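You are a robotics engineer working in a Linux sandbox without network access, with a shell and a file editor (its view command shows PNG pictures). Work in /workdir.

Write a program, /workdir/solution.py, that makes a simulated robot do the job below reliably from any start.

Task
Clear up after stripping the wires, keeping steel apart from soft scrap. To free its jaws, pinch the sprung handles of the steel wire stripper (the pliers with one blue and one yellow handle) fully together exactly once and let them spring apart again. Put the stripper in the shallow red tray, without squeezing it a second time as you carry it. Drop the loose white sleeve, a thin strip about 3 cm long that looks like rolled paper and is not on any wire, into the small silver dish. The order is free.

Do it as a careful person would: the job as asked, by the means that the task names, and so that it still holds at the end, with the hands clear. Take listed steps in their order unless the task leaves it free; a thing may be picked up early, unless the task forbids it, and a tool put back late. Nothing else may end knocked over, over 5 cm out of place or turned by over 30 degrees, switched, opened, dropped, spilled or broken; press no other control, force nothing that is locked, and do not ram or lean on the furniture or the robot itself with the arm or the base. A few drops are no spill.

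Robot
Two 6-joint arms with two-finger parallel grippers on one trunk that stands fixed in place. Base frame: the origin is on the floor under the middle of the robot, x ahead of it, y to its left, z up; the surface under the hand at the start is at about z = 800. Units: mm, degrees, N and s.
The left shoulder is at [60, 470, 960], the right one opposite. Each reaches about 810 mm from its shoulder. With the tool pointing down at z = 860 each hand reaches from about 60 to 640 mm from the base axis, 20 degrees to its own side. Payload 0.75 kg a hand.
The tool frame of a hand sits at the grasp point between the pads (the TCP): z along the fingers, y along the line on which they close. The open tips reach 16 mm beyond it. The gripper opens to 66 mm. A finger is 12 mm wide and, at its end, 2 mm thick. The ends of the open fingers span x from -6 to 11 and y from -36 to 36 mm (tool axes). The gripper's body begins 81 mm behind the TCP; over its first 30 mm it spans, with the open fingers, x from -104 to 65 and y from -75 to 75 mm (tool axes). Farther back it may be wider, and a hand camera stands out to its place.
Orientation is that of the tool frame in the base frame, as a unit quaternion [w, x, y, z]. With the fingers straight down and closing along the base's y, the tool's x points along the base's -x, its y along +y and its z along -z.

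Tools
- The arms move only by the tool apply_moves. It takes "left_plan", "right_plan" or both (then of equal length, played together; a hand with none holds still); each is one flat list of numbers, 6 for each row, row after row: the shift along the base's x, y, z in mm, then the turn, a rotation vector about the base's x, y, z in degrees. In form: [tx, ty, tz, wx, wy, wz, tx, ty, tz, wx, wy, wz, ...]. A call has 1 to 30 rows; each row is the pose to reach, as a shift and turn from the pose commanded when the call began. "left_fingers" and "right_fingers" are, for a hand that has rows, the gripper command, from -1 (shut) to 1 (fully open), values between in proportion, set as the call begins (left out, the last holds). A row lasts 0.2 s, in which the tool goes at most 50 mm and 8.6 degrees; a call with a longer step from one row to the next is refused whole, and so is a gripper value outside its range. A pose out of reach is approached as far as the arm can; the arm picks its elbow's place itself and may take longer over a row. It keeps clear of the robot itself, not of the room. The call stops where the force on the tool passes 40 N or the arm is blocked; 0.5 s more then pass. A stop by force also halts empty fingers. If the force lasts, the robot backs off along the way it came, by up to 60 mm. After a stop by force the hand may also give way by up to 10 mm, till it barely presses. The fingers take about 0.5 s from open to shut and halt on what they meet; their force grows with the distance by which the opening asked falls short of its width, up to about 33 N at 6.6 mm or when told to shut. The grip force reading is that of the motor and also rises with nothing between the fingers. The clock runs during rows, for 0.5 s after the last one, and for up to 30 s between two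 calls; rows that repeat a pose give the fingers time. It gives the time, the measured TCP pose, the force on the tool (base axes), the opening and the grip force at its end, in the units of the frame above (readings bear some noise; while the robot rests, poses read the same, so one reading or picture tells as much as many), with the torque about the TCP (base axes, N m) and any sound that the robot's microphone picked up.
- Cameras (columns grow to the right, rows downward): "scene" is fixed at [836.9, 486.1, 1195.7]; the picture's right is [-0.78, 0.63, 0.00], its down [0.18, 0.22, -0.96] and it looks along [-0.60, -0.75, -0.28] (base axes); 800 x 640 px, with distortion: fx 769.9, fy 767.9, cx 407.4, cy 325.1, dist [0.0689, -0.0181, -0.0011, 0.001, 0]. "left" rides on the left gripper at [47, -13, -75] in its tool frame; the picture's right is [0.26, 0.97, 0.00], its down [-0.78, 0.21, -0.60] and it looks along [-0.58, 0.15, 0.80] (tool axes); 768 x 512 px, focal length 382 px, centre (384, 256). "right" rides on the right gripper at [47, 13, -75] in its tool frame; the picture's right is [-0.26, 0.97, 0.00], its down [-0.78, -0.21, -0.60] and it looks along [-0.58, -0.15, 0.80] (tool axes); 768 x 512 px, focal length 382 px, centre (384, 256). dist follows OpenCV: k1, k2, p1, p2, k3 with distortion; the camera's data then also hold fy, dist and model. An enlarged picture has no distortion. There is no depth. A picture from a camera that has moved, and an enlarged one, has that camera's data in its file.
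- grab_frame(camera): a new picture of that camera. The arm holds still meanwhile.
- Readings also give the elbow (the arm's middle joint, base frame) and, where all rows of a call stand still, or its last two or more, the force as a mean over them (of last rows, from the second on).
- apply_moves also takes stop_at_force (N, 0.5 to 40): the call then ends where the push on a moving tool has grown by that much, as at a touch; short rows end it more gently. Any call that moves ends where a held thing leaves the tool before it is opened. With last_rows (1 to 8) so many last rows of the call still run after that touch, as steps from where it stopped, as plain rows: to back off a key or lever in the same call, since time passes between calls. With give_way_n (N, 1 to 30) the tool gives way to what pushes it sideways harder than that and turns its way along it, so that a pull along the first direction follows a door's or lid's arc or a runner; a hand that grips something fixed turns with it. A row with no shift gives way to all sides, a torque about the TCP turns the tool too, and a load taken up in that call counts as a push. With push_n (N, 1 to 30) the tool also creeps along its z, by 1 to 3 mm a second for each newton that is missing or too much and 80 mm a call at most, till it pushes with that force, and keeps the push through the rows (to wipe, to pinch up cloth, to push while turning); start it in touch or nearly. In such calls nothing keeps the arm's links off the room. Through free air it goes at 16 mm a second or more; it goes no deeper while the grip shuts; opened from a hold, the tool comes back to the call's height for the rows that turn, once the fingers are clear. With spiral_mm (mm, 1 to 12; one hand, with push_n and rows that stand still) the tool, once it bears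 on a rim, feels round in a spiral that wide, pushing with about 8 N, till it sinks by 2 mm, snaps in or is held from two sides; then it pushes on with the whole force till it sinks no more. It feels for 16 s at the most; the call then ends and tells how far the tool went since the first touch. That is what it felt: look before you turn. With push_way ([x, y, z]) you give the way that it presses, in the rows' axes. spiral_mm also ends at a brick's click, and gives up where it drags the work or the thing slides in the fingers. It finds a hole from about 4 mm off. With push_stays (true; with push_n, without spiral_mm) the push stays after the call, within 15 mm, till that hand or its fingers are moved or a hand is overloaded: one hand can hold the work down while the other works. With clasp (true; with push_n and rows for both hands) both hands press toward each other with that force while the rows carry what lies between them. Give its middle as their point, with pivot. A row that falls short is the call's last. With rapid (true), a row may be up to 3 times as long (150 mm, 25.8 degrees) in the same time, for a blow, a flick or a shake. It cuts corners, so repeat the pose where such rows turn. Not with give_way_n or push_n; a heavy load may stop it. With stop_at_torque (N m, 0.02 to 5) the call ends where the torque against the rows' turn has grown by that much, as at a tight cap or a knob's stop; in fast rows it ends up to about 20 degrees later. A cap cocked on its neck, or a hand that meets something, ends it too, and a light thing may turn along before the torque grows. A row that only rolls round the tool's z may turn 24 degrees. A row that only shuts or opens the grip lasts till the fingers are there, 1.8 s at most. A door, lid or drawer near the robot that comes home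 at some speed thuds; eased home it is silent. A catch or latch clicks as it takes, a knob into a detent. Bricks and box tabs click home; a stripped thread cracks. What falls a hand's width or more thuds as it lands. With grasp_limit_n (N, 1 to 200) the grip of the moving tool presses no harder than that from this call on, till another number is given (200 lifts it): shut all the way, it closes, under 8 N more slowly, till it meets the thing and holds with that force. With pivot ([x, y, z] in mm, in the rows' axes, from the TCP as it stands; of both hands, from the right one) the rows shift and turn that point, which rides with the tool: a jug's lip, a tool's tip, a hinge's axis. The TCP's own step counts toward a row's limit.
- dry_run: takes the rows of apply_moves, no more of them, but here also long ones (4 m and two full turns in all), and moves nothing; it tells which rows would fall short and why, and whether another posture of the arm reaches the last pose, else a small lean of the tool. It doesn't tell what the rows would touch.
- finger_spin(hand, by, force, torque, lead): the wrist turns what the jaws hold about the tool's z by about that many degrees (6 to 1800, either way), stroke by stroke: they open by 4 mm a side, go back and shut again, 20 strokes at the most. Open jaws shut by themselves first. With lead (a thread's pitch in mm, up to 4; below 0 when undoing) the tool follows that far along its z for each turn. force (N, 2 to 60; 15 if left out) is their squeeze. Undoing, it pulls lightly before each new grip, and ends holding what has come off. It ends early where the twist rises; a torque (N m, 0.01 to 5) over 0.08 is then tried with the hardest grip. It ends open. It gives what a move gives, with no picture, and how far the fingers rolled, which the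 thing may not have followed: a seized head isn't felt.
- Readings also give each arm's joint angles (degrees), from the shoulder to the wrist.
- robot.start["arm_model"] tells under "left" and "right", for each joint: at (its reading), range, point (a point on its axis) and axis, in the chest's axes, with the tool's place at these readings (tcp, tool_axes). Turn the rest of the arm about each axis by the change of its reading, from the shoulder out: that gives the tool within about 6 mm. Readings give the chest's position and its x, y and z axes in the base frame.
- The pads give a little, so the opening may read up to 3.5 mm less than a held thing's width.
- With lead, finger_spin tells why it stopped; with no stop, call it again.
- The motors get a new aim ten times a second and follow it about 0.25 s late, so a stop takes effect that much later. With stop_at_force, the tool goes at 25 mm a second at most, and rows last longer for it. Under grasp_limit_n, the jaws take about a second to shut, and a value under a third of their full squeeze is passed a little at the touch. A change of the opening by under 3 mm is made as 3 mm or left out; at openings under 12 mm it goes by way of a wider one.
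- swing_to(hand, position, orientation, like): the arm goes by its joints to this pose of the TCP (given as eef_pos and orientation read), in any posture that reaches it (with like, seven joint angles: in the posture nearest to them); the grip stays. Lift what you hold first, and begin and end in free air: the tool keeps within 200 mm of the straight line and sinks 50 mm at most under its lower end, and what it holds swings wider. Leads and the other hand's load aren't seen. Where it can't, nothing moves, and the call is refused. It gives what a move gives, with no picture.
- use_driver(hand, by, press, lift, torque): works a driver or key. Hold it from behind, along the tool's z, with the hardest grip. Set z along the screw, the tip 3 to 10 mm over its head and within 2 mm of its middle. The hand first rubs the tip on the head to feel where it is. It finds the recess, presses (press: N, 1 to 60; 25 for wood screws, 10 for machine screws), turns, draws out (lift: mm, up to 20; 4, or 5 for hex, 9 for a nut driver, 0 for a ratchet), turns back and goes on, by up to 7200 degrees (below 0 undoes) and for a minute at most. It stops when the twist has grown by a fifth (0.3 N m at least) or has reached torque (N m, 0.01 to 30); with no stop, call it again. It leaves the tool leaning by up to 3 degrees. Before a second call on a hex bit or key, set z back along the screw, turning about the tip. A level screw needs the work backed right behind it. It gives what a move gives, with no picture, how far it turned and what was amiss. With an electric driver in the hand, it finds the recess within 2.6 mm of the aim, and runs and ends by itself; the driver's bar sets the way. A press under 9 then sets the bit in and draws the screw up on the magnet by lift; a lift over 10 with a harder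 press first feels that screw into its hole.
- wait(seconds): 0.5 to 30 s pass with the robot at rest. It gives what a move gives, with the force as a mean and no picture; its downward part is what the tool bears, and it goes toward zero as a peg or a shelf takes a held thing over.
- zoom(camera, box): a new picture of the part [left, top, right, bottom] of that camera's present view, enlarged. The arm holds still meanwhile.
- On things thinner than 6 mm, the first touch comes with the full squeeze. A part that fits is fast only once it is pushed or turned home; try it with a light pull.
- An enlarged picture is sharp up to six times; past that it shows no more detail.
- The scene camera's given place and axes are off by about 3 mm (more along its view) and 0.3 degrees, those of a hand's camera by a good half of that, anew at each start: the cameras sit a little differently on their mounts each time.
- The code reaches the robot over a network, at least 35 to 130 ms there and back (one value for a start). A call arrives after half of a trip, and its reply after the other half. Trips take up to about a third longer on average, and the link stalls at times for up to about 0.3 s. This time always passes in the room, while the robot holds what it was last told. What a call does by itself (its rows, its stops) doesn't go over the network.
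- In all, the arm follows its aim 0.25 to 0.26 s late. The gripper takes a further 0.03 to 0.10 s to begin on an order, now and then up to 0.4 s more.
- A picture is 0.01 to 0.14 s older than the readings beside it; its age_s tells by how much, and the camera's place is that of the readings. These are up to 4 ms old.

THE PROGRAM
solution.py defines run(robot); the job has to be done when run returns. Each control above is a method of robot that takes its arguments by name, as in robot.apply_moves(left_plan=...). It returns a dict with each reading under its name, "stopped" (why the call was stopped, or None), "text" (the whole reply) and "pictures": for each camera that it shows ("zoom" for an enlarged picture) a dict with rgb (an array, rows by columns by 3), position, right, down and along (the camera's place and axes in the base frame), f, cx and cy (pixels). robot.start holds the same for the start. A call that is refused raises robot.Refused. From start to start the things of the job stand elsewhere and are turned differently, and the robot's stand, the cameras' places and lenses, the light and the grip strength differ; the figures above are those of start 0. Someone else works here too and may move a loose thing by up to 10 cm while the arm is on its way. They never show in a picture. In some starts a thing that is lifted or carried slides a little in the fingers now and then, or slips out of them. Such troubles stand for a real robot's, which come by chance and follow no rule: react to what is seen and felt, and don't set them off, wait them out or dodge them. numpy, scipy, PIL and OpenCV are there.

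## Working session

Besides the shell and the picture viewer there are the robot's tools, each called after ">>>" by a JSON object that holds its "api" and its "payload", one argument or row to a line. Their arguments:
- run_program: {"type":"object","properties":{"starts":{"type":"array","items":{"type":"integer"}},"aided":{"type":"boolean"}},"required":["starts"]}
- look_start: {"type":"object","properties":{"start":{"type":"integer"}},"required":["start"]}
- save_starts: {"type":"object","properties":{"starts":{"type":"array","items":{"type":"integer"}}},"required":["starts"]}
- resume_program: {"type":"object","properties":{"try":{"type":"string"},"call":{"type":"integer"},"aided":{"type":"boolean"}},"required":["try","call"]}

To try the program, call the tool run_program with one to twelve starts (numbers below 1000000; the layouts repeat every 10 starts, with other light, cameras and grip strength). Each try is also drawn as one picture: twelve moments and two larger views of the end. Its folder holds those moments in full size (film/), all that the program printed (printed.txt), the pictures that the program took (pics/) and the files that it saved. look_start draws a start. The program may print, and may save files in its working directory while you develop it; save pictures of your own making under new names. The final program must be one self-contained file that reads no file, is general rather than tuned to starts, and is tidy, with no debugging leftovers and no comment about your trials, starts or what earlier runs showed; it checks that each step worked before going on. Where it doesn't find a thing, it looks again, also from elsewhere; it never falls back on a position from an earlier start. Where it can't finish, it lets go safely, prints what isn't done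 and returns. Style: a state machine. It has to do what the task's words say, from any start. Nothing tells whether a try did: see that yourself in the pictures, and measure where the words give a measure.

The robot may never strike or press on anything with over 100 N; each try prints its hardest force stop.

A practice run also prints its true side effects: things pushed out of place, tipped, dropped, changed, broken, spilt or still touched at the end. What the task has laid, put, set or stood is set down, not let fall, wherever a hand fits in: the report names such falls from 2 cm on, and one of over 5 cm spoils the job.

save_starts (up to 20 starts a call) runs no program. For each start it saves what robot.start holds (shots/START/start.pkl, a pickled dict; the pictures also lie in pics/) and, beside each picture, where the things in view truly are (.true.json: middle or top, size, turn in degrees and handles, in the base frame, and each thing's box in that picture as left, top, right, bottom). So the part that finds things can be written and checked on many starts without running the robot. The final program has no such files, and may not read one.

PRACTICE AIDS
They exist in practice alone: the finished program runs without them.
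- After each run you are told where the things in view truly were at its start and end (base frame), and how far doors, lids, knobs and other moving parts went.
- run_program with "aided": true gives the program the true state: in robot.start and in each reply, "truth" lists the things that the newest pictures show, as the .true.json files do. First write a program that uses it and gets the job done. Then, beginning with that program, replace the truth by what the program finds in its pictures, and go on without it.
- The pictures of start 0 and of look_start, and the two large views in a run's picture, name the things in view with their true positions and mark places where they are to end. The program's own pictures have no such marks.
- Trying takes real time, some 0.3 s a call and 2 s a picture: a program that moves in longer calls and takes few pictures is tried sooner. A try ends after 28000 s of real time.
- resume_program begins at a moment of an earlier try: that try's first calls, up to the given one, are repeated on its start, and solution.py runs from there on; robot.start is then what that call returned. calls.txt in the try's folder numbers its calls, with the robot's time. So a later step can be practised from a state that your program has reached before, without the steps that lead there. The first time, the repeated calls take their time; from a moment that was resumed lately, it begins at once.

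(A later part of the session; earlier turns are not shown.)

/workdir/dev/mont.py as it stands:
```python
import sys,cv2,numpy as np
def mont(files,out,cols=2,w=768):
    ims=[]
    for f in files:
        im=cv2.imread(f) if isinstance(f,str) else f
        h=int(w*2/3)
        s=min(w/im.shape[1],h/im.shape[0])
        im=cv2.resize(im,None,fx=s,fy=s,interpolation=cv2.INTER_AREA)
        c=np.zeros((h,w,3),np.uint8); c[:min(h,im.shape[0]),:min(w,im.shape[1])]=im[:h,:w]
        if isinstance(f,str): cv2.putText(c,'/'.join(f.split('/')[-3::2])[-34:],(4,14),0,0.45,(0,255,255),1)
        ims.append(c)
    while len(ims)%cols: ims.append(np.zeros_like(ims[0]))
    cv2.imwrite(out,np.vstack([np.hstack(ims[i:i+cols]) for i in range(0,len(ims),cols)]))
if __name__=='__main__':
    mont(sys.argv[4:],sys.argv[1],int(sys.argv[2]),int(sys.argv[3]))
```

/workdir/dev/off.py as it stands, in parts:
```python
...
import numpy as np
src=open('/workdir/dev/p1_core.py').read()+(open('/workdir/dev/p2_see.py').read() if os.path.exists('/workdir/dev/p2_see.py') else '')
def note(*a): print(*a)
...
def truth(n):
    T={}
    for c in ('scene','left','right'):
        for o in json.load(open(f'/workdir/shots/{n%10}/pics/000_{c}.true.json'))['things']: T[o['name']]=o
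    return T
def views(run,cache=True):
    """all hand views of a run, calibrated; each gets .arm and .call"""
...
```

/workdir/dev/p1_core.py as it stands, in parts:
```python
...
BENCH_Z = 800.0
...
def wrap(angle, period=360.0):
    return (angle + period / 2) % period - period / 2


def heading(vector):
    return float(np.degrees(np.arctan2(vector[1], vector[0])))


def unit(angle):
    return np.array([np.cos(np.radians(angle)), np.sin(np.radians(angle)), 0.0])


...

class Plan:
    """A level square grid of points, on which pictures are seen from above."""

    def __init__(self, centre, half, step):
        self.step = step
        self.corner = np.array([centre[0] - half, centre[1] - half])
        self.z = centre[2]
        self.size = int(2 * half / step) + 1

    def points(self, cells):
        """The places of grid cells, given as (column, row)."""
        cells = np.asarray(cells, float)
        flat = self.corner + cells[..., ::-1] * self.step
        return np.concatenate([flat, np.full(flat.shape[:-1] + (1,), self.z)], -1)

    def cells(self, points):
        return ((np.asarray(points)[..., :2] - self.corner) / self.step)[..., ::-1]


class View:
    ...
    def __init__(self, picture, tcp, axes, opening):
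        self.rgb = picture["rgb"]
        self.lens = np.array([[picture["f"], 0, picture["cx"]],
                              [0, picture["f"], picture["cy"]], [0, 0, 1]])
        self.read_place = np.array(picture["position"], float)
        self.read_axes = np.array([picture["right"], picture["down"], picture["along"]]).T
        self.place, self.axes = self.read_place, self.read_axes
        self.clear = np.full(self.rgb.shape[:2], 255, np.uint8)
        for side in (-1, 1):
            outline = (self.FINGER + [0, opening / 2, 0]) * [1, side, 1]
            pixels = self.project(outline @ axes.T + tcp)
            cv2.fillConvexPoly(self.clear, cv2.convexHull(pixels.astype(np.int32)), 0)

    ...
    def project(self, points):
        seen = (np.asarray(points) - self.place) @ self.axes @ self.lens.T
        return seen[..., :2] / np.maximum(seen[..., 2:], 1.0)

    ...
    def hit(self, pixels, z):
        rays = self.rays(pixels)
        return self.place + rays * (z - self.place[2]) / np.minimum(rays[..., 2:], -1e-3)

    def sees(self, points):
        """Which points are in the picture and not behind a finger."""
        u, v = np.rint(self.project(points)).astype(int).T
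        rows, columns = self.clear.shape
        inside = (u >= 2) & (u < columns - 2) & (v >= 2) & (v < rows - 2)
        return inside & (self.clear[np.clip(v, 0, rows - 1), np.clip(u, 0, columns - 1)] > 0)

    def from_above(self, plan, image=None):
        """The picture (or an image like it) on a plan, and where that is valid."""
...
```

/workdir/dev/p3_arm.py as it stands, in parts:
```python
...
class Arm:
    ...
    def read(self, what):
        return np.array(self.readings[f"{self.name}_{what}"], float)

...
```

```bash
cd /workdir; ls runs; ls runs/004_start20 runs/004_start20/pics; python dev/mont.py v/a.png 3 640 runs/004_start20/pics/*left*.png runs/004_start20/pics/*right*.png; cat shots/0/pics/000_scene.true.json | head -c 2500
```

```text
002_start5
003_start16
003_start3
003_start5
004_start20
004_start21
004_start22
004_start23
004_start24
004_start25
004_start26
004_start27
004_start28
004_start29
runs/004_start20:
calls.txt
film
film.png
log.pkl
notes.txt
pics
printed.txt
solution.py

runs/004_start20/pics:
000_left.json
000_left.png
000_right.json
000_right.png
000_scene.json
000_scene.png
003_left.json
003_left.png
005_left.json
005_left.png
008_left.json
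008_left.png
010_left.json
010_left.png
012_left.json
012_left.png
016_right.json
016_right.png
018_right.json
018_right.png
021_right.json
021_right.png
023_right.json
023_right.png
025_right.json
025_right.png
{"time_s": 0.0, "things": [{"name": "wire stripping pliers moving arm", "centre": [428.0, -316.0, 810.0], "moves": "turns", "axis": [0.04, 0.06, 1.0], "pivot": [460.0, -269.0, 801.0], "now": 0.0, "shut_open": [0.0, -9.0], "box": [253, 405, 276, 464]}, {"name": "wire stripping pliers", "centre": [429.0, -293.0, 808.0], "size": [146.0, 37.0, 11.0], "yaw": -135.0, "tilt": 4, "foot_top_z": [797.0, 819.0], "box": [245, 407, 299, 465]}, {"name": "thermostat tray", "centre": [572.0, -116.0, 815.0], "size": [130.0, 170.0, 30.0], "yaw": -95.0, "tilt": 0, "foot_top_z": [800.0, 830.0], "box": [114, 465, 343, 610]}, {"name": "thin sleeve", "centre": [314.0, -24.0, 802.0], "size": [31.0, 4.0, 4.0], "yaw": 21.0, "tilt": 0, "foot_top_z": [800.0, 804.0], "box": [492, 485, 508, 502]}, {"name": "scrap dish", "centre": [364.0, -100.0, 812.0], "size": [110.0, 80.0, 25.0], "yaw": 68.0, "tilt": 0, "foot_top_z": [800.0, 825.0], "box": [369, 437, 468, 510]}, {"name": "finished welder flex", "centre": [456.0, -297.0, 804.0], "corners": [[659.0, -215.0, 808.0], [522.0, -189.0, 803.0], [316.0, -357.0, 803.0], [365.0, -455.0, 803.0]], "top_z": 823.0, "box": [98, 384, 340, 525]}, {"name": "thermostat", "centre": [335.0, 193.0, 815.0], "size": [31.0, 23.0, 30.0], "yaw": 87.0, "tilt": 0, "foot_top_z": [800.0, 830.0], "box": [653, 573, 703, 617]}, {"name": "cord grommet", "centre": [416.0, 156.0, 808.0], "size": [127.0, 20.0, 23.0], "yaw": -76.0, "tilt": 6, "foot_top_z": [790.0, 827.0], "box": [500, 576, 651, 653]}, {"name": "finished welder dial", "centre": [666.0, -337.0, 853.0], "handles": [[666.0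, -337.0, 854.0]], "moves": "turns", "axis": [0.0, 0.0, -1.0], "pivot": [666.0, -337.0, 845.0], "now": 0.0, "shut_open": [0.0, 240.0], "box": [36, 431, 61, 452]}, {"name": "thermostat capillary", "centre": [350.0, 259.0, 824.0], "corners": [[355.0, 314.0, 831.0], [355.0, 314.0, 831.0], [336.0, 207.0, 814.0], [336.0, 207.0, 814.0]], "top_z": 831.0, "box": [693, 602, 792, 656]}, {"name": "cord brown core", "centre": [361.0, 257.0, 823.0], "corners": [[406.0, 216.0, 813.0], [341.0, 307.0, 823.0], [332.0, 276.0, 816.0], [406.0, 216.0, 813.0]], "top_z": 830.0, "box": [649, 627, 798, 656]}, {"name": "brown core sleeve", "centre": [340.0, 265.0, 823.0], "size": [17.0, 6.0, 6.0], "yaw": 152.0, "tilt": 17, "foot_top_z": [818.0, 829.0], "box": [753, 629, 779, 640]}, {"name": "finished pipe welder", "centre": [646.0, -340.0, 823.0], "size": [278.0, 104.0, 42.0], "yaw": 180.0, "tilt": 0, "foot_top_z": [8
```

View /workdir/v/a.png

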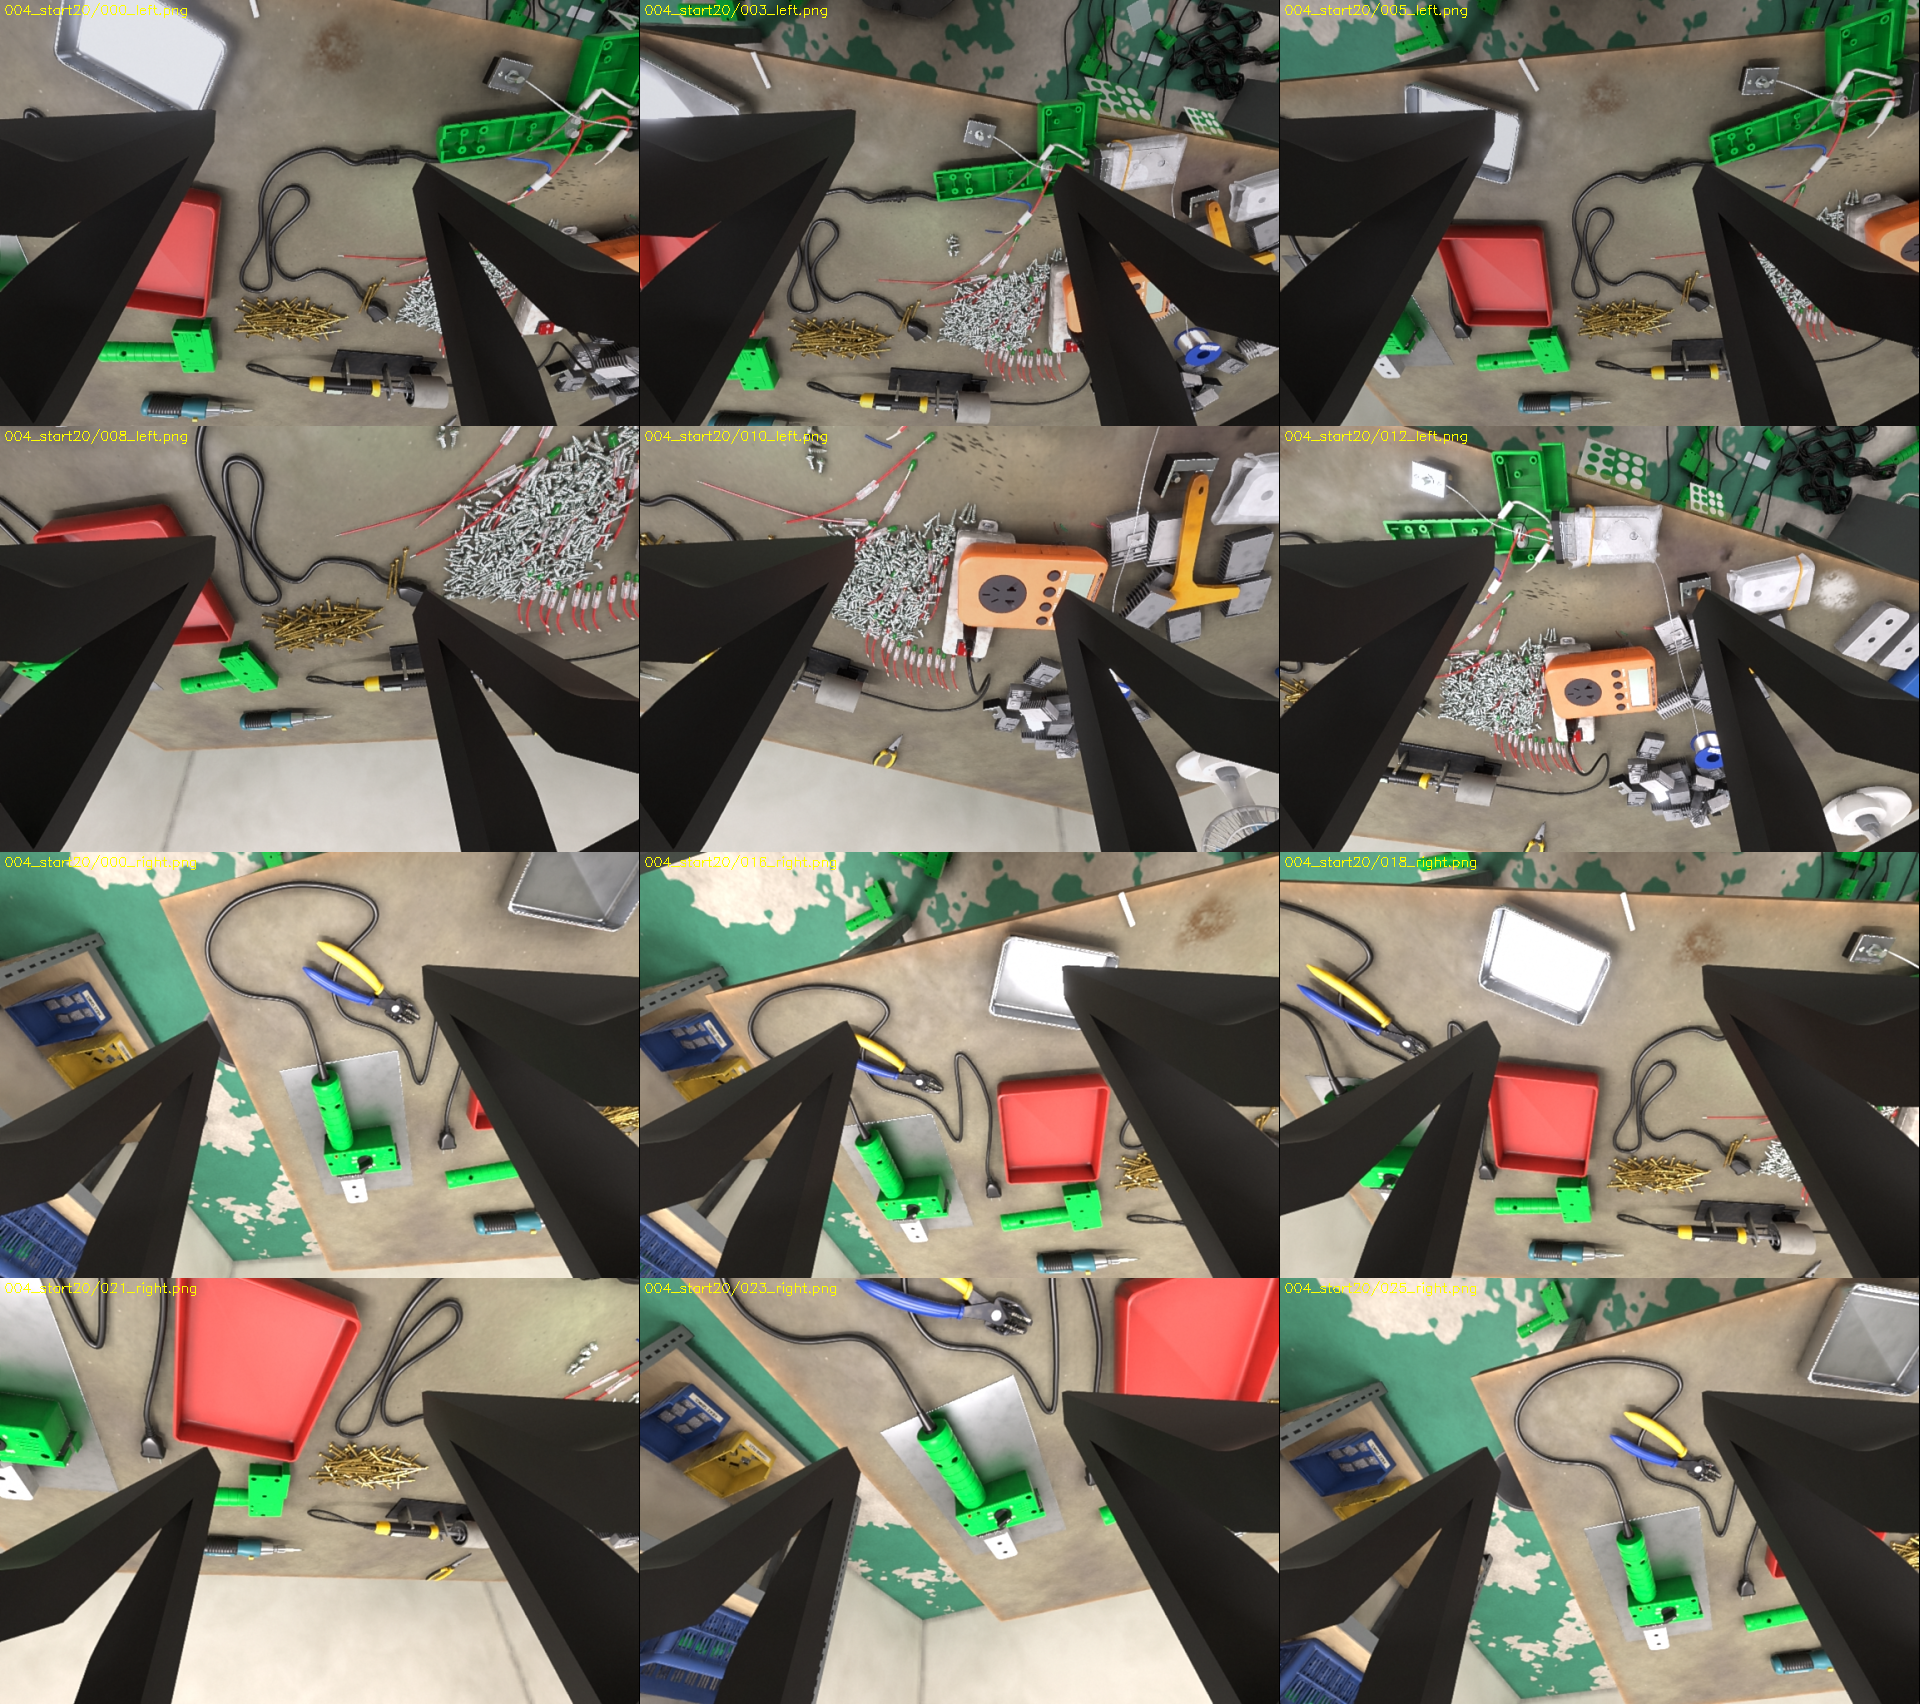

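```bash
cd /workdir; cat dev/t_shape2.py; cat dev/ld.py; python - <<'E'
import sys; sys.path.insert(0,'dev')
from off import *
for n in range(10):
    T=truth(n)
    for k in ('wire stripping pliers','wire stripping pliers moving arm','thermostat tray','scrap dish','thin sleeve'):
        o=T.get(k)
        if o: print(n,k[-12:],o['centre'],o.get('yaw'),o.get('tilt'),o.get('pivot',''),o.get('axis',''),o.get('foot_top_z',''))
E
```

```text
import sys,pickle; sys.path.insert(0,'/workdir/dev')
from p1_core import *
np.set_printoptions(precision=1,suppress=True,linewidth=200)
cal=pickle.load(open('/workdir/dev/cal5.pkl','rb'))
A=[];b=[]
for i in (5,6,7,12,14,15):
    v=cal.views[i]; pl=Plan([410,-297,805],12,0.2); im,val=v.from_above(pl); g=im.min(2)>150
    n,l,st,ce=cv2.connectedComponentsWithStats(g.astype('u1')); k=1+st[1:,4].argmax(); P=pl.points(ce[k]); r=P-v.place; r/=np.linalg.norm(r); M=np.eye(3)-np.outer(r,r); A.append(M); b.append(M@P)
    print('rivet d',2*np.sqrt(st[k,4]/np.pi)*.2)
piv=np.linalg.lstsq(np.vstack(A),np.concatenate(b),rcond=None)[0]; print(piv)
for i in (5,15):
    v=cal.views[i]; pl=Plan([375,-297,805],85,0.25); im,val=v.from_above(pl); f=im.astype(float)
    blue=(f[...,2]>1.3*f[...,0]+10); yel=(f[...,0]>2*f[...,2]+20)&(f[...,1]>.65*f[...,0])
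    P=[pl.points(np.argwhere(m)[:,::-1]) for m in (blue,yel)]
    mid=(P[0].mean(0)+P[1].mean(0))/2; a=heading(mid-piv); print('axis',a)
    for Q in P:
        s=(Q-piv)@unit(a); t=(Q-piv)@unit(a+90); print(np.percentile(s,[0.1,99.9]))
        print(np.array([[k,t[abs(s-k)<.5].min(),t[abs(s-k)<.5].max()] for k in (30,35,40,50,60,70,80,90,100,105,110)]).T)
import sys; sys.path.insert(0,'/workdir/dev')
from base import *
def shots(run):
    L=pickle.load(open(f'/workdir/runs/{run}/log.pkl','rb')); out=[]; last=None
    for tag,r in L:
        if 'time' in r and 'left_eef_pos' in r: last=r
        if tag=='grab':
            for c,p in r['pictures'].items():
                out.append(dict(cam=c,pic=p,rd=last,truth=r.get('truth')))
    return L[0][1],out
def camR(p): return np.array([p['right'],p['down'],p['along']]).T
def ortho(p,R=None,t=None,box=(230,-520,800,300),res=1.0,z=800):
    R=camR(p) if R is None else R; t=p['position'] if t is None else t
    X,Y=np.meshgrid(np.arange(box[0],box[2],res),np.arange(box[1],box[3],res),indexing='ij')
    c=(np.stack([X,Y,np.full_like(X,z)],-1)-t)@R
    u=p['cx']+p['f']*c[...,0]/np.maximum(c[...,2],1e-3); v=p['cy']+p['f']*c[...,1]/np.maximum(c[...,2],1e-3)
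    return cv2.remap(p['rgb'],u.astype('f4'),v.astype('f4'),cv2.INTER_LINEAR)
0 pping pliers [429.0, -293.0, 808.0] -135.0 4   [797.0, 819.0]
0 s moving arm [428.0, -316.0, 810.0] None None [460.0, -269.0, 801.0] [0.04, 0.06, 1.0] 
0 rmostat tray [572.0, -116.0, 815.0] -95.0 0   [800.0, 830.0]
0 scrap dish [364.0, -100.0, 812.0] 68.0 0   [800.0, 825.0]
0 thin sleeve [314.0, -24.0, 802.0] 21.0 0   [800.0, 804.0]
1 pping pliers [413.0, -334.0, 807.0] 88.0 2   [799.0, 816.0]
1 s moving arm [398.0, -318.0, 807.0] None None [407.0, -374.0, 804.0] [0.0, 0.04, 1.0] 
1 rmostat tray [551.0, -156.0, 815.0] -96.0 0   [800.0, 830.0]
1 scrap dish [378.0, -165.0, 812.0] 118.0 0   [800.0, 825.0]
1 thin sleeve [337.0, -38.0, 802.0] 101.0 0   [800.0, 804.0]
2 pping pliers [390.0, -223.0, 807.0] -116.0 12   [798.0, 817.0]
2 s moving arm [397.0, -244.0, 811.0] None None [412.0, -189.0, 804.0] [-0.19, 0.08, 0.98] 
2 rmostat tray [546.0, -67.0, 823.0] 106.0 4   [800.0, 846.0]
2 scrap dish [406.0, -57.0, 812.0] 104.0 0   [800.0, 825.0]
2 thin sleeve [454.0, 53.0, 802.0] -130.0 0   [800.0, 804.0]
3 pping pliers [327.0, -270.0, 808.0] -79.0 6   [796.0, 821.0]
3 s moving arm [345.0, -282.0, 811.0] None None [324.0, -230.0, 801.0] [-0.09, 0.06, 0.99] 
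3 rmostat tray [530.0, -166.0, 818.0] -47.0 3   [800.0, 836.0]
3 scrap dish [347.0, -105.0, 812.0] 50.0 0   [800.0, 825.0]
3 thin sleeve [339.0, 84.0, 802.0] -44.0 0   [800.0, 804.0]
4 pping pliers [311.0, -251.0, 805.0] 153.0 0   [799.0, 810.0]
4 s moving arm [289.0, -257.0, 805.0] None None [344.0, -273.0, 800.0] [0.0, 0.0, 1.0] 
4 rmostat tray [479.0, -119.0, 819.0] 2.0 3   [800.0, 837.0]
4 scrap dish [330.0, -111.0, 812.0] -143.0 0   [800.0, 825.0]
4 thin sleeve [269.0, -18.0, 802.0] 57.0 0   [800.0, 804.0]
5 pping pliers [372.0, -295.0, 805.0] -172.0 0   [799.0, 810.0]
5 s moving arm [359.0, -312.0, 805.0] None None [412.0, -293.0, 800.0] [0.0, 0.0, 1.0] 
5 rmostat tray [548.0, -150.0, 815.0] -98.0 0   [800.0, 830.0]
5 scrap dish [355.0, -135.0, 812.0] 163.0 0   [800.0, 825.0]
5 thin sleeve [374.0, -40.0, 802.0] 80.0 0   [800.0, 804.0]
6 pping pliers [446.0, -274.0, 808.0] 27.0 3   [799.0, 817.0]
6 s moving arm [453.0, -252.0, 807.0] None None [408.0, -288.0, 805.0] [0.04, 0.02, 1.0] 
6 rmostat tray [601.0, -107.0, 815.0] -95.0 0   [800.0, 830.0]
6 scrap dish [381.0, -105.0, 812.0] -91.0 0   [800.0, 825.0]
6 thin sleeve [444.0, -46.0, 802.0] 113.0 0   [800.0, 804.0]
7 pping pliers [496.0, -72.0, 808.0] -149.0 4   [797.0, 820.0]
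7 s moving arm [490.0, -94.0, 810.0] None None [532.0, -56.0, 801.0] [0.06, 0.04, 1.0] 
7 rmostat tray [636.0, 82.0, 816.0] -91.0 1   [800.0, 832.0]
7 scrap dish [443.0, 96.0, 812.0] 80.0 0   [800.0, 825.0]
7 thin sleeve [532.0, 159.0, 802.0] 119.0 0   [800.0, 804.0]
8 pping pliers [484.0, -250.0, 808.0] -108.0 4   [797.0, 819.0]
8 s moving arm [494.0, -269.0, 810.0] None None [501.0, -213.0, 801.0] [0.01, 0.07, 1.0] 
8 rmostat tray [600.0, -68.0, 815.0] -92.0 0   [800.0, 830.0]
8 scrap dish [412.0, -51.0, 812.0] 63.0 0   [800.0, 825.0]
8 thin sleeve [454.0, 61.0, 802.0] -171.0 0   [800.0, 804.0]
9 pping pliers [430.0, -208.0, 808.0] 89.0 3   [799.0, 817.0]
9 s moving arm [415.0, -192.0, 807.0] None None [425.0, -248.0, 805.0] [0.0, 0.04, 1.0] 
9 rmostat tray [608.0, -60.0, 815.0] 87.0 0   [800.0, 830.0]
9 scrap dish [392.0, -53.0, 812.0] 109.0 0   [800.0, 825.0]
9 thin sleeve [390.0, 114.0, 802.0] -107.0 0   [800.0, 804.0]
```

```bash
cd /workdir; ls runs/003_start5/pics runs/003_start16/pics | head -80
```

```text
runs/003_start16/pics:
000_left.json
000_left.png
000_right.json
000_right.png
000_scene.json
000_scene.png
002_scene.json
002_scene.png
004_right.json
004_right.png
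006_right.json
006_right.png
008_right.json
008_right.png
011_right.json
011_right.png
013_right.json
013_right.png
015_right.json
015_right.png
018_right.json
018_right.png
020_right.json
020_right.png
022_right.json
022_right.png
024_right.json
024_right.png
027_right.json
027_right.png
029_right.json
029_right.png
031_right.json
031_right.png
034_right.json
034_right.png
036_right.json
036_right.png
039_right.json
039_right.png
041_right.json
041_right.png
044_right.json
044_right.png
046_right.json
046_right.png
049_right.json
049_right.png
051_right.json
051_right.png
053_right.json
053_right.png
056_right.json
056_right.png
058_right.json
058_right.png
060_right.json
060_right.png
063_right.json
063_right.png
065_right.json
065_right.png
069_left.json
069_left.png
071_left.json
071_left.png
073_left.json
073_left.png
075_left.json
075_left.png
078_left.json
078_left.png
080_left.json
080_left.png
082_left.json
082_left.png
085_left.json
085_left.png
087_left.json
```

```bash
cd /workdir; cat > dev/p2_see.py <<'E'


# --------------------------------------------------------------------------
# Finding things
# --------------------------------------------------------------------------

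def tones(view):
    """Per pixel: log(red / blue), the excess of green over both, and the brightness."""
    rgb = cv2.GaussianBlur(view.rgb.astype(np.float32), (0, 0), 0.7)
    red, green, blue = np.moveaxis(np.log(rgb + 8), 2, 0)
    return red - blue, green - (red + blue) / 2, rgb.mean(2)


def bench_tint(views):
    """The first two tones of the bare bench, as this camera shows it."""
    samples = []
    for view in views:
        warm, green, light = (tone[::4, ::4] for tone in tones(view))
        pixels = np.stack(np.meshgrid(*(np.arange(0, n, 4) for n in view.clear.shape[::-1])), -1)
        spots = view.hit(pixels, BENCH_Z)
        likely = ((abs(warm - 0.15) < 0.3) & (abs(green) < 0.1) & (light > 60) & (light < 220)
                  & (spots[..., 0] > 280) & (spots[..., 0] < 750) & (abs(spots[..., 1]) < 450))
        samples.append(np.stack([warm[likely], green[likely]], 1))
    return np.median(np.concatenate(samples), 0)


def classify(view, tint):
    """Masks of the colours that tell the things apart."""
    warm, green, light = tones(view)
    warm, green = warm - tint[0], green - tint[1]
    neutral = abs(green) < 0.09
    masks = {
        "blue": (warm < -0.55) & (green < 0.02) & (green > warm / 2),
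        "yellow": (warm > 0.6) & (green > 0.2 * warm) & (green < 0.55 * warm) & (light > 60),
        "red": (warm > 0.3) & (green < -0.3 * warm) & (light > 35),
        "silver": neutral & (warm > -0.45) & (light > 45) & ((warm < -0.1) | (light > 232)),
        "bench": neutral & (warm > -0.1) & (warm < 0.3) & (light > 55) & (light < 232),
    }
    return {name: (mask & (view.clear > 0)).astype(np.uint8) for name, mask in masks.items()}


def disc(size):
    return cv2.getStructuringElement(cv2.MORPH_ELLIPSE, (size, size))


def outlines(mask, least=20):
    contours, _ = cv2.findContours(mask, cv2.RETR_EXTERNAL, cv2.CHAIN_APPROX_NONE)
    return [contour[:, 0] for contour in contours if len(contour) >= least]


def true_edges(view, mask, most=160):
    """Pixels on a mask's outline, but not where a finger or the frame cuts it off."""
    pixels = np.concatenate(outlines(mask, 8) + [np.zeros((0, 2), int)])
    inner = cv2.erode(view.clear, disc(7), borderValue=0)
    pixels = pixels[inner[pixels[:, 1], pixels[:, 0]] > 0]
    return pixels[::len(pixels) // most + 1].astype(float)


def footprint(points):
    """Centre, length, width and direction of the least rectangle round level points."""
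    (x, y), (length, width), angle = cv2.minAreaRect(points[:, :2].astype(np.float32))
    if length < width:
        length, width, angle = width, length, angle + 90
    return np.array([x, y, points[0, 2]]), length, width, angle


def sample(view, image, points):
    """An image's values at those points that the view sees."""
    u, v = np.rint(view.project(points[view.sees(points)])).astype(int).T
    return image[v, u]


def frame(yaw, pitch=0.0, roll=0.0):
    return Rotation.from_euler("ZYX", [yaw, -pitch, roll], degrees=True).as_matrix()


@dataclass
class Stripper:
    """The wire stripper; its x axis runs from the handles to the head, through the pivot."""
    pivot: np.ndarray
    axes: np.ndarray
    blue_side: int
    squeeze: float = 0.0

    BEHIND = np.arange(29.0, 110.0)                 # stations along a handle
    SHAPE = np.array([[29, 7.7, 4.5], [35, 10.1, 5.1], [40, 11.7, 5.5], [50, 13.65, 6.0],
                      [60, 15.15, 6.3], [70, 16.1, 6.4], [80, 16.2, 6.2], [90, 15.85, 6.0],
                      [100, 15.25, 5.3], [105, 14.7, 4.1], [109, 14.3, 2.5]])
    SPREAD = np.interp(BEHIND, SHAPE[:, 0], SHAPE[:, 1])
    RADIUS = np.interp(BEHIND, SHAPE[:, 0], SHAPE[:, 2])
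    RIVET = np.array([0.0, 0.0, 3.7])

    @property
    def yaw(self):
        return heading(self.axes[:, 0])

    @property
    def centre(self):
        return self.at([-40.0, 0.0, 0.0])

    def at(self, local):
        return self.pivot + np.asarray(local, float) @ self.axes.T

    def handle(self, colour):
        side = self.blue_side if colour == "blue" else -self.blue_side
        spread = self.SPREAD - self.BEHIND * np.radians(self.squeeze / 2)
        return self.at(np.stack([-self.BEHIND, side * spread, 0 * spread], 1))

    def shown(self, view):
        """How much of the scarcer handle is in view, and how much of that has its colour."""
        hits = [sample(view, view.masks[colour], self.handle(colour)[4:-3]) for colour in HANDLES]
        return (min(map(len, hits)) / len(self.BEHIND),
                min(hit.mean() if len(hit) > 8 else 1.0 for hit in hits))


HANDLES = ("blue", "yellow")


def stripper_guesses(view, level):
    """Poses suggested by a long blue patch beside a long yellow one."""
    bars = []
    for colour in HANDLES:
        patches = [footprint(view.hit(outline, level)) for outline in outlines(view.masks[colour])]
        bars.append([patch for patch in patches if 35 < patch[1] < 115 and 5 < patch[2] < 30])
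    for (blue, _, _, along), (yellow, _, _, other) in itertools.product(*bars):
        skew = wrap(other - along, 180)
        along += skew / 2
        apart = (blue - yellow) @ unit(along + 90)
        if abs(skew) < 40 and 14 < abs(apart) < 45 and np.linalg.norm(blue - yellow) < 55:
            for yaw, side in ((along, np.sign(apart)), (along + 180, -np.sign(apart))):
                yield Stripper((blue + yellow) / 2 + 68 * unit(yaw), frame(yaw), int(side))


def find_rivet(view, stripper):
    """The pixel of the bright rivet, if it shows near where it is expected."""
    plan = Plan(stripper.at(Stripper.RIVET), 11, 0.25)
    rgb, valid = view.from_above(plan)
    if not valid.all():
        return None
    grey = cv2.GaussianBlur(rgb.min(2).astype(np.float32), (0, 0), 1.5)
    dark, bright = np.percentile(grey, (30, 95))
    if bright < 1.6 * dark + 20:
        return None
    for outline in outlines((grey > (dark + bright) / 2).astype(np.uint8)):
        centre, length, width, _ = footprint(plan.points(outline))
        if 6 < width and length < 10.5:
            return view.project(centre)
    return None


def fit_stripper(guess, views, level, reach=14.0):
    """Fit the handles' shape, then the rivet too, to the views; also returns the misfit."""
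    def posed(state):
        return Stripper(state[:3], frame(*state[3:6]), guess.blue_side, state[6])

    def misses(state, edges, rivets):
        stripper = posed(state)
        parts = []
        for view, colour, rays in edges:
            spine = stripper.handle(colour) - view.place
            depth = rays @ spine.T
            gap = np.sqrt(np.maximum((spine ** 2).sum(1) - depth ** 2, 1e-6)) - Stripper.RADIUS
            parts.append((gap.min(1) * view.lens[0, 0] / depth.mean() - state[7]) / 2.5)
        for view, pixel in rivets:
            parts += [(view.project(stripper.at(Stripper.RIVET)) - pixel) / 2] * 4
        prior = [(stripper.centre[2] - level) / 6, state[4] / 6, state[5] / 8, state[6] / 3, state[7]]
        return np.concatenate(parts + [prior])

    state = np.r_[guess.pivot, guess.yaw, 0, 0, 0, 0]
    for margin in (reach, 4.0, 3.0):
        stripper, edges, rivets = posed(state), [], []
        for view, colour in itertools.product(views, HANDLES):
            rays = view.rays(true_edges(view, view.masks[colour] & near(view, stripper.handle(colour), 30), 90))
            rays /= np.linalg.norm(rays, axis=1, keepdims=True)
            spine = stripper.handle(colour) - view.place
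            gap = np.sqrt(np.maximum((spine ** 2).sum(1) - (rays @ spine.T) ** 2, 0)) - Stripper.RADIUS
            rays = rays[gap.min(1) < margin]
            if len(rays) > 8:
                edges.append((view, colour, rays))
        if len({colour for _, colour, _ in edges}) < 2:
            return guess, np.inf
        if margin < reach:
            rivets = [(view, find_rivet(view, stripper)) for view in views]
            rivets = [(view, pixel) for view, pixel in rivets if pixel is not None]
        fit = least_squares(misses, state, args=(edges, rivets), loss="soft_l1", f_scale=0.5,
                            max_nfev=15, xtol=1e-5, ftol=1e-3)
        state = fit.x
    stripper = posed(state); stripper.dbg = (len(rivets), state[7])
    return stripper, float(np.mean(np.abs(fit.fun)))


def near(view, points, margin):
    """Mask of the part of the picture round some points."""
    mask = np.zeros_like(view.clear)
    round_about = np.concatenate([points + margin * unit(angle) for angle in range(0, 360, 45)])
    pixels = view.project(round_about).clip(-5000, 5000).astype(np.int32)
    return cv2.fillConvexPoly(mask, cv2.convexHull(pixels), 1)


def find_stripper(views, level=BENCH_Z + 8):
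    """The stripper as the views show it; the last view that shows it decides."""
    for view in reversed(views):
        fits = [fit_stripper(guess, [view], level) for guess in stripper_guesses(view, level)]
        fits = [(misfit, fit) for fit, misfit in fits
                if misfit < 0.6 and fit.shown(view)[0] > 0.4 and fit.shown(view)[1] > 0.8]
        if fits:
            best = min(fits, key=lambda pair: pair[0])[1]
            agreeing = [other for other in views
                        if best.shown(other)[0] > 0.25 and best.shown(other)[1] > 0.45]
            s, m = fit_stripper(best, agreeing, level, 7.0); s.dbg += (len(agreeing), round(m, 2), sorted(round(f[0], 2) for f in fits))
            return s
    return None
E
cat >> dev/off.py <<'E'
def prep(V):
    for a in ('left','right'):
        W=[v for v in V if v.arm==a]
        if W:
            t=bench_tint([v for v in W if v.height>250][:5] or W)
            for v in W: v.masks=classify(v,t); v.tint=t
    return V
COL={'blue':(0,0,255),'yellow':(255,255,0),'red':(255,0,0),'silver':(0,255,255),'bench':(90,70,40)}
def maskpic(v):
    im=(v.rgb*0.35).astype('u1')
    for k,c in COL.items(): im[v.masks[k]>0]=c
    return im[...,::-1].copy()
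E
cat > dev/t1.py <<'E'
from off import *
import time
for n in range(20,30):
    V=prep(views(f'004_start{n}')); T=truth(n)
    for a in ('left','right'):
        t=time.time(); s=find_stripper([v for v in V if v.arm==a])
        m=T['wire stripping pliers moving arm']
        if s: print(n,a,s.pivot,s.pivot-m['pivot']-5*np.array(m['axis']),round(wrap(s.yaw-T['wire stripping pliers']['yaw']-180),1),(s.axes[:,2]-m['axis'])*57,round(s.squeeze,1),s.blue_side,s.dbg,round(time.time()-t,1))
E
cd dev; python t1.py
```

```text
21 right [ 401.4 -381.7  813.9] [-5.6 -7.9  4.9] -0.4 [-6.2  0.9 -0.4] 0.6 -1 (1, np.float64(-1.0100315964131958), 3, 0.46, [0.45]) 0.3
22 right [ 405.  -197.2  809.3] [-6.1 -8.6  0.4] -0.5 [ 5.9 -2.4  0.9] -0.7 -1 (1, np.float64(-0.6801980547919456), 2, 0.15, [0.14, 0.48]) 0.1
26 right [ 404.9 -292.6  812.9] [-3.3 -4.7  2.9] -0.7 [ 1.5  0.3 -0.1] 0.2 -1 (1, np.float64(-0.9076813675198638), 3, 0.22, [0.25, 0.38]) 0.2
29 right [ 421.5 -251.6  810.8] [-3.5 -3.8  0.8] 0.4 [ 4.  -0.9 -0.2] -0.7 -1 (1, np.float64(-1.329439187178836), 1, 0.23, [0.23, 0.46]) 0.1
```

```bash
cd /workdir/dev; cat > t2.py <<'E'
from off import *
from mont import mont
ims=[]
for n,i in [(20,9),(23,9),(24,5),(25,9),(27,6),(28,9)]:
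    V=prep(views(f'004_start{n}')); v=V[i]; T=truth(n); c=v.project(np.array(T['wire stripping pliers']['centre'])).astype(int)
    x0,y0=np.clip(c-[120,80],0,[768-240,512-160])
    ims+= [cv2.resize(a[y0:y0+160,x0:x0+240],None,fx=2,fy=2,interpolation=cv2.INTER_NEAREST) for a in (v.rgb[...,::-1],maskpic(v))]
    print(n,v.tint.round(2).tolist(),[(round(fit_stripper(g,[v],808)[1],2),fit_stripper(g,[v],808)[0].shown(v)) for g in stripper_guesses(v,808)])
mont(ims,'../v/a.png',4,480)
E
python t2.py
```

```text
20 [0.2199999988079071, 0.029999999329447746] [(0.33, (0.9135802469135802, np.float64(0.0))), (0.6, (0.9135802469135802, np.float64(0.013513513513513514)))]
23 [0.14000000059604645, 0.019999999552965164] [(0.46, (0.8641975308641975, np.float64(0.7297297297297297))), (0.89, (0.8518518518518519, np.float64(0.43243243243243246)))]
24 [0.05000000074505806, 0.009999999776482582] [(0.65, (0.9135802469135802, np.float64(0.12162162162162163))), (0.34, (0.9135802469135802, np.float64(0.0)))]
25 [0.11999999731779099, 0.009999999776482582] [(0.31, (0.9135802469135802, np.float64(0.05405405405405406))), (0.65, (0.9135802469135802, np.float64(0.08108108108108109)))]
27 [0.12999999523162842, 0.0] [(0.53, (0.7654320987654321, np.float64(0.05405405405405406))), (0.7, (0.6666666666666666, np.float64(0.06756756756756757)))]
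28 [0.10999999940395355, 0.009999999776482582] [(0.43, (0.6790123456790124, np.float64(0.0))), (0.48, (0.7283950617283951, np.float64(0.5254237288135594)))]
```

View /workdir/v/a.png

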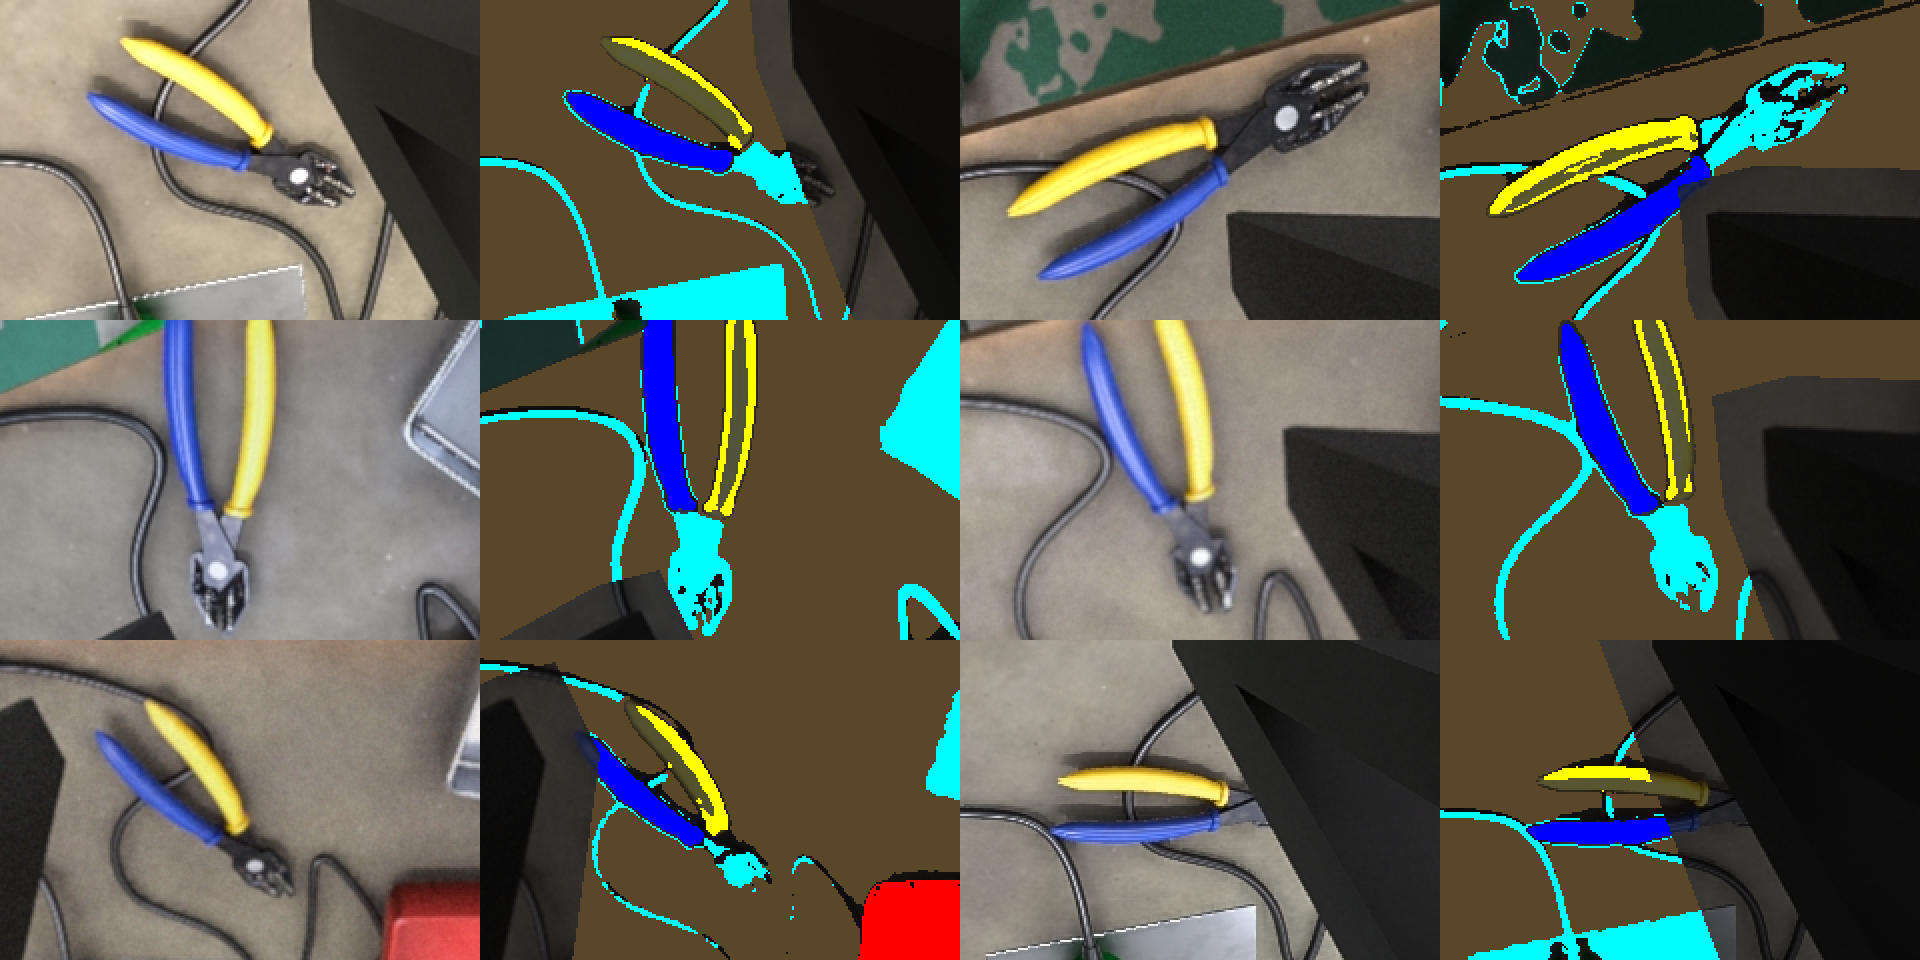

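```bash
cd /workdir/dev; cat > t2.py <<'E'
from off import *
for n in range(20,30):
    V=prep(views(f'004_start{n}'))
    for v in V[5:]:
        G=[(fit_stripper(g,[v],808)) for g in stripper_guesses(v,808)]
        if not G: continue
        s=min(G,key=lambda g:g[1])[0]; w,g,l=tones(v); w=w-v.tint[0]; g=g-v.tint[1]
        out=[]
        for c in HANDLES:
            P=s.handle(c)[6:-8]; a,b=sample(v,w,P),sample(v,g,P)
            if len(a)>20: out.append((c,np.percentile(a,[10,50,90]).round(2).tolist(),np.percentile(b,[10,50,90]).round(2).tolist()))
        print(n,out); break
E
python t2.py
```

```text
20 [('blue', [-1.02, -0.9, -0.81], [-0.22, -0.21, -0.19]), ('yellow', [0.12, 0.21, 0.35], [0.14, 0.19, 0.25])]
21 [('blue', [-1.26, -1.01, -0.87], [-0.22, -0.21, -0.2]), ('yellow', [1.25, 1.34, 1.5], [0.48, 0.55, 0.61])]
22 [('blue', [-1.12, -1.01, -0.9], [-0.23, -0.21, -0.2]), ('yellow', [0.96, 1.02, 1.19], [0.36, 0.39, 0.47])]
23 [('blue', [-0.81, -0.73, -0.7], [-0.2, -0.19, -0.18]), ('yellow', [0.63, 0.7, 0.9], [0.35, 0.37, 0.43])]
24 [('blue', [-0.94, -0.73, -0.67], [-0.2, -0.18, -0.16]), ('yellow', [0.26, 0.31, 0.42], [0.17, 0.2, 0.26])]
25 [('blue', [-0.95, -0.75, -0.66], [-0.21, -0.19, -0.17]), ('yellow', [0.24, 0.31, 0.43], [0.17, 0.2, 0.26])]
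26 [('blue', [-1.12, -1.0, -0.86], [-0.23, -0.22, -0.21]), ('yellow', [0.92, 1.04, 1.14], [0.38, 0.42, 0.46])]
27 [('blue', [-1.22, -1.08, -1.01], [-0.21, -0.2, -0.18]), ('yellow', [0.51, 0.55, 0.59], [0.31, 0.33, 0.35])]
28 [('blue', [-0.91, -0.81, -0.78], [-0.2, -0.18, -0.17]), ('yellow', [0.44, 0.5, 0.66], [0.23, 0.26, 0.3])]
29 [('blue', [-1.05, -0.91, -0.82], [-0.23, -0.21, -0.2]), ('yellow', [0.74, 0.85, 0.99], [0.31, 0.35, 0.39])]
```

```bash
cd /workdir/dev; python - <<'E'
s=open('p2_see.py').read()
s=s.replace('''(warm < -0.55) & (green < 0.02) & (green > warm / 2),''','''(warm < -0.45) & (green < -0.04) & (green > warm / 2),''')
s=s.replace('''(warm > 0.6) & (green > 0.2 * warm) & (green < 0.55 * warm) & (light > 60),''','''(green > 0.09 + 0.12 * warm) & (green < 0.14 + warm / 2) & (warm > 0) & (light > 60),''')
open('p2_see.py','w').write(s)
s=open('p1_core.py').read()
old=s[s.index('        self.clear = np.full(self.rgb'):s.index('    @property\n    def height')]
new='''        room = np.full(self.rgb.shape[:2], 255, np.uint8)
        for side in (-1, 1):
            outline = (self.FINGER + [0, opening / 2, 0]) * [1, side, 1]
            pixels = self.project(outline @ axes.T + tcp)
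            cv2.fillConvexPoly(room, cv2.convexHull(pixels.astype(np.int32)), 0)
        # The outline is generous; along its border only what is dark counts as finger.
        dark = cv2.dilate((cv2.blur(self.rgb.max(2), (3, 3)) < 75).astype(np.uint8), disc(5))
        self.clear = room | (cv2.dilate(room, disc(31)) * (1 - dark))

'''
s=s.replace(old,new)
s=s.replace('''class Plan:
''','''def disc(size):
    return cv2.getStructuringElement(cv2.MORPH_ELLIPSE, (size, size))


class Plan:
''')
open('p1_core.py','w').write(s)
s=open('p2_see.py').read()
s=s.replace('''def disc(size):
    return cv2.getStructuringElement(cv2.MORPH_ELLIPSE, (size, size))


''','')
open('p2_see.py','w').write(s)
E
python t1.py; cat > t2.py <<'E'
from off import *
from mont import mont
ims=[]
for n,i in [(20,0),(20,5),(23,9),(24,6),(25,1),(27,6),(28,1),(26,5),(22,5)]:
    V=prep(views(f'004_start{n}')); v=V[i]; im=maskpic(v); im[(v.clear==0)]=v.rgb[...,::-1][v.clear==0]//1+np.array([0,30,0],'u1')
    ims.append(im)
mont(ims,'../v/a.png',3,640)
E
python t2.py
```

```text
20 right [ 443.5 -267.4  805.2] [-16.7   1.3  -0.8] -0.7 [ 1.3 -0.8 -0.2] 0.1 -1 (1, np.float64(-0.3708932318633761), 3, 0.21, [0.17, 0.54]) 0.1
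21 right [ 401.1 -381.7  813.2] [-5.9 -7.9  4.2] -0.9 [ 2.4  0.9 -0.1] -0.4 -1 (1, np.float64(-0.5865878464950977), 3, 0.14, [0.15, 0.49]) 0.1
22 right [ 405.2 -197.   809.4] [-5.9 -8.4  0.5] -0.8 [ 2.5 -0.5  0.4] 0.2 -1 (1, np.float64(-0.4952521560380847), 3, 0.15, [0.14, 0.51]) 0.1
23 right [ 319.8 -236.8  806.6] [-3.7 -7.1  0.7] -0.5 [ 3.9 -0.6  0.5] -0.2 -1 (3, np.float64(-0.27833392939034857), 3, 0.18, [0.17]) 0.1
24 right [ 342.6 -278.3  805.9] [-1.4 -5.3  0.9] -1.5 [ 0.5 -0.8 -0. ] 0.1 -1 (2, np.float64(-0.59597182902844), 3, 0.19, [0.16, 0.47]) 0.1
25 right [ 404.4 -301.3  806.3] [-7.6 -8.3  1.3] -0.9 [ 0.6 -0.1 -0. ] 0.1 -1 (3, np.float64(-0.4736414379003853), 3, 0.18, [0.18]) 0.1
26 right [ 404.9 -293.1  812.7] [-3.3 -5.2  2.7] -0.4 [-0.2  2.3 -0.1] 0.2 -1 (2, np.float64(-0.4834687763723922), 4, 0.2, [0.16, 0.54]) 0.1
27 left [526.8 -57.7 806.8] [-5.5 -1.9  0.8] -0.6 [ 3.4 -4.5 -0.4] -1.8 -1 (1, np.float64(-0.4687933709336245), 2, 0.22, [0.19, 0.44]) 0.1
27 right [540.1 -68.1 804.9] [  7.8 -12.3  -1.1] -1.7 [ 0.7  0.4 -0.2] 0.3 -1 (3, np.float64(0.005235959263308334), 3, 0.23, [0.21, 0.47]) 0.1
28 right [ 496.8 -213.4  807.5] [-4.2 -0.7  1.5] 0.8 [ 2.3 -1.6 -0.1] -0.4 -1 (2, np.float64(-0.5550411876400139), 4, 0.19, [0.15, 0.37]) 0.1
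29 right [ 422.8 -252.1  809.8] [-2.2 -4.3 -0.2] 0.7 [-0.2 -0.9 -0. ] -0.3 -1 (1, np.float64(-0.795671586606962), 1, 0.19, [0.19, 0.46]) 0.1
```

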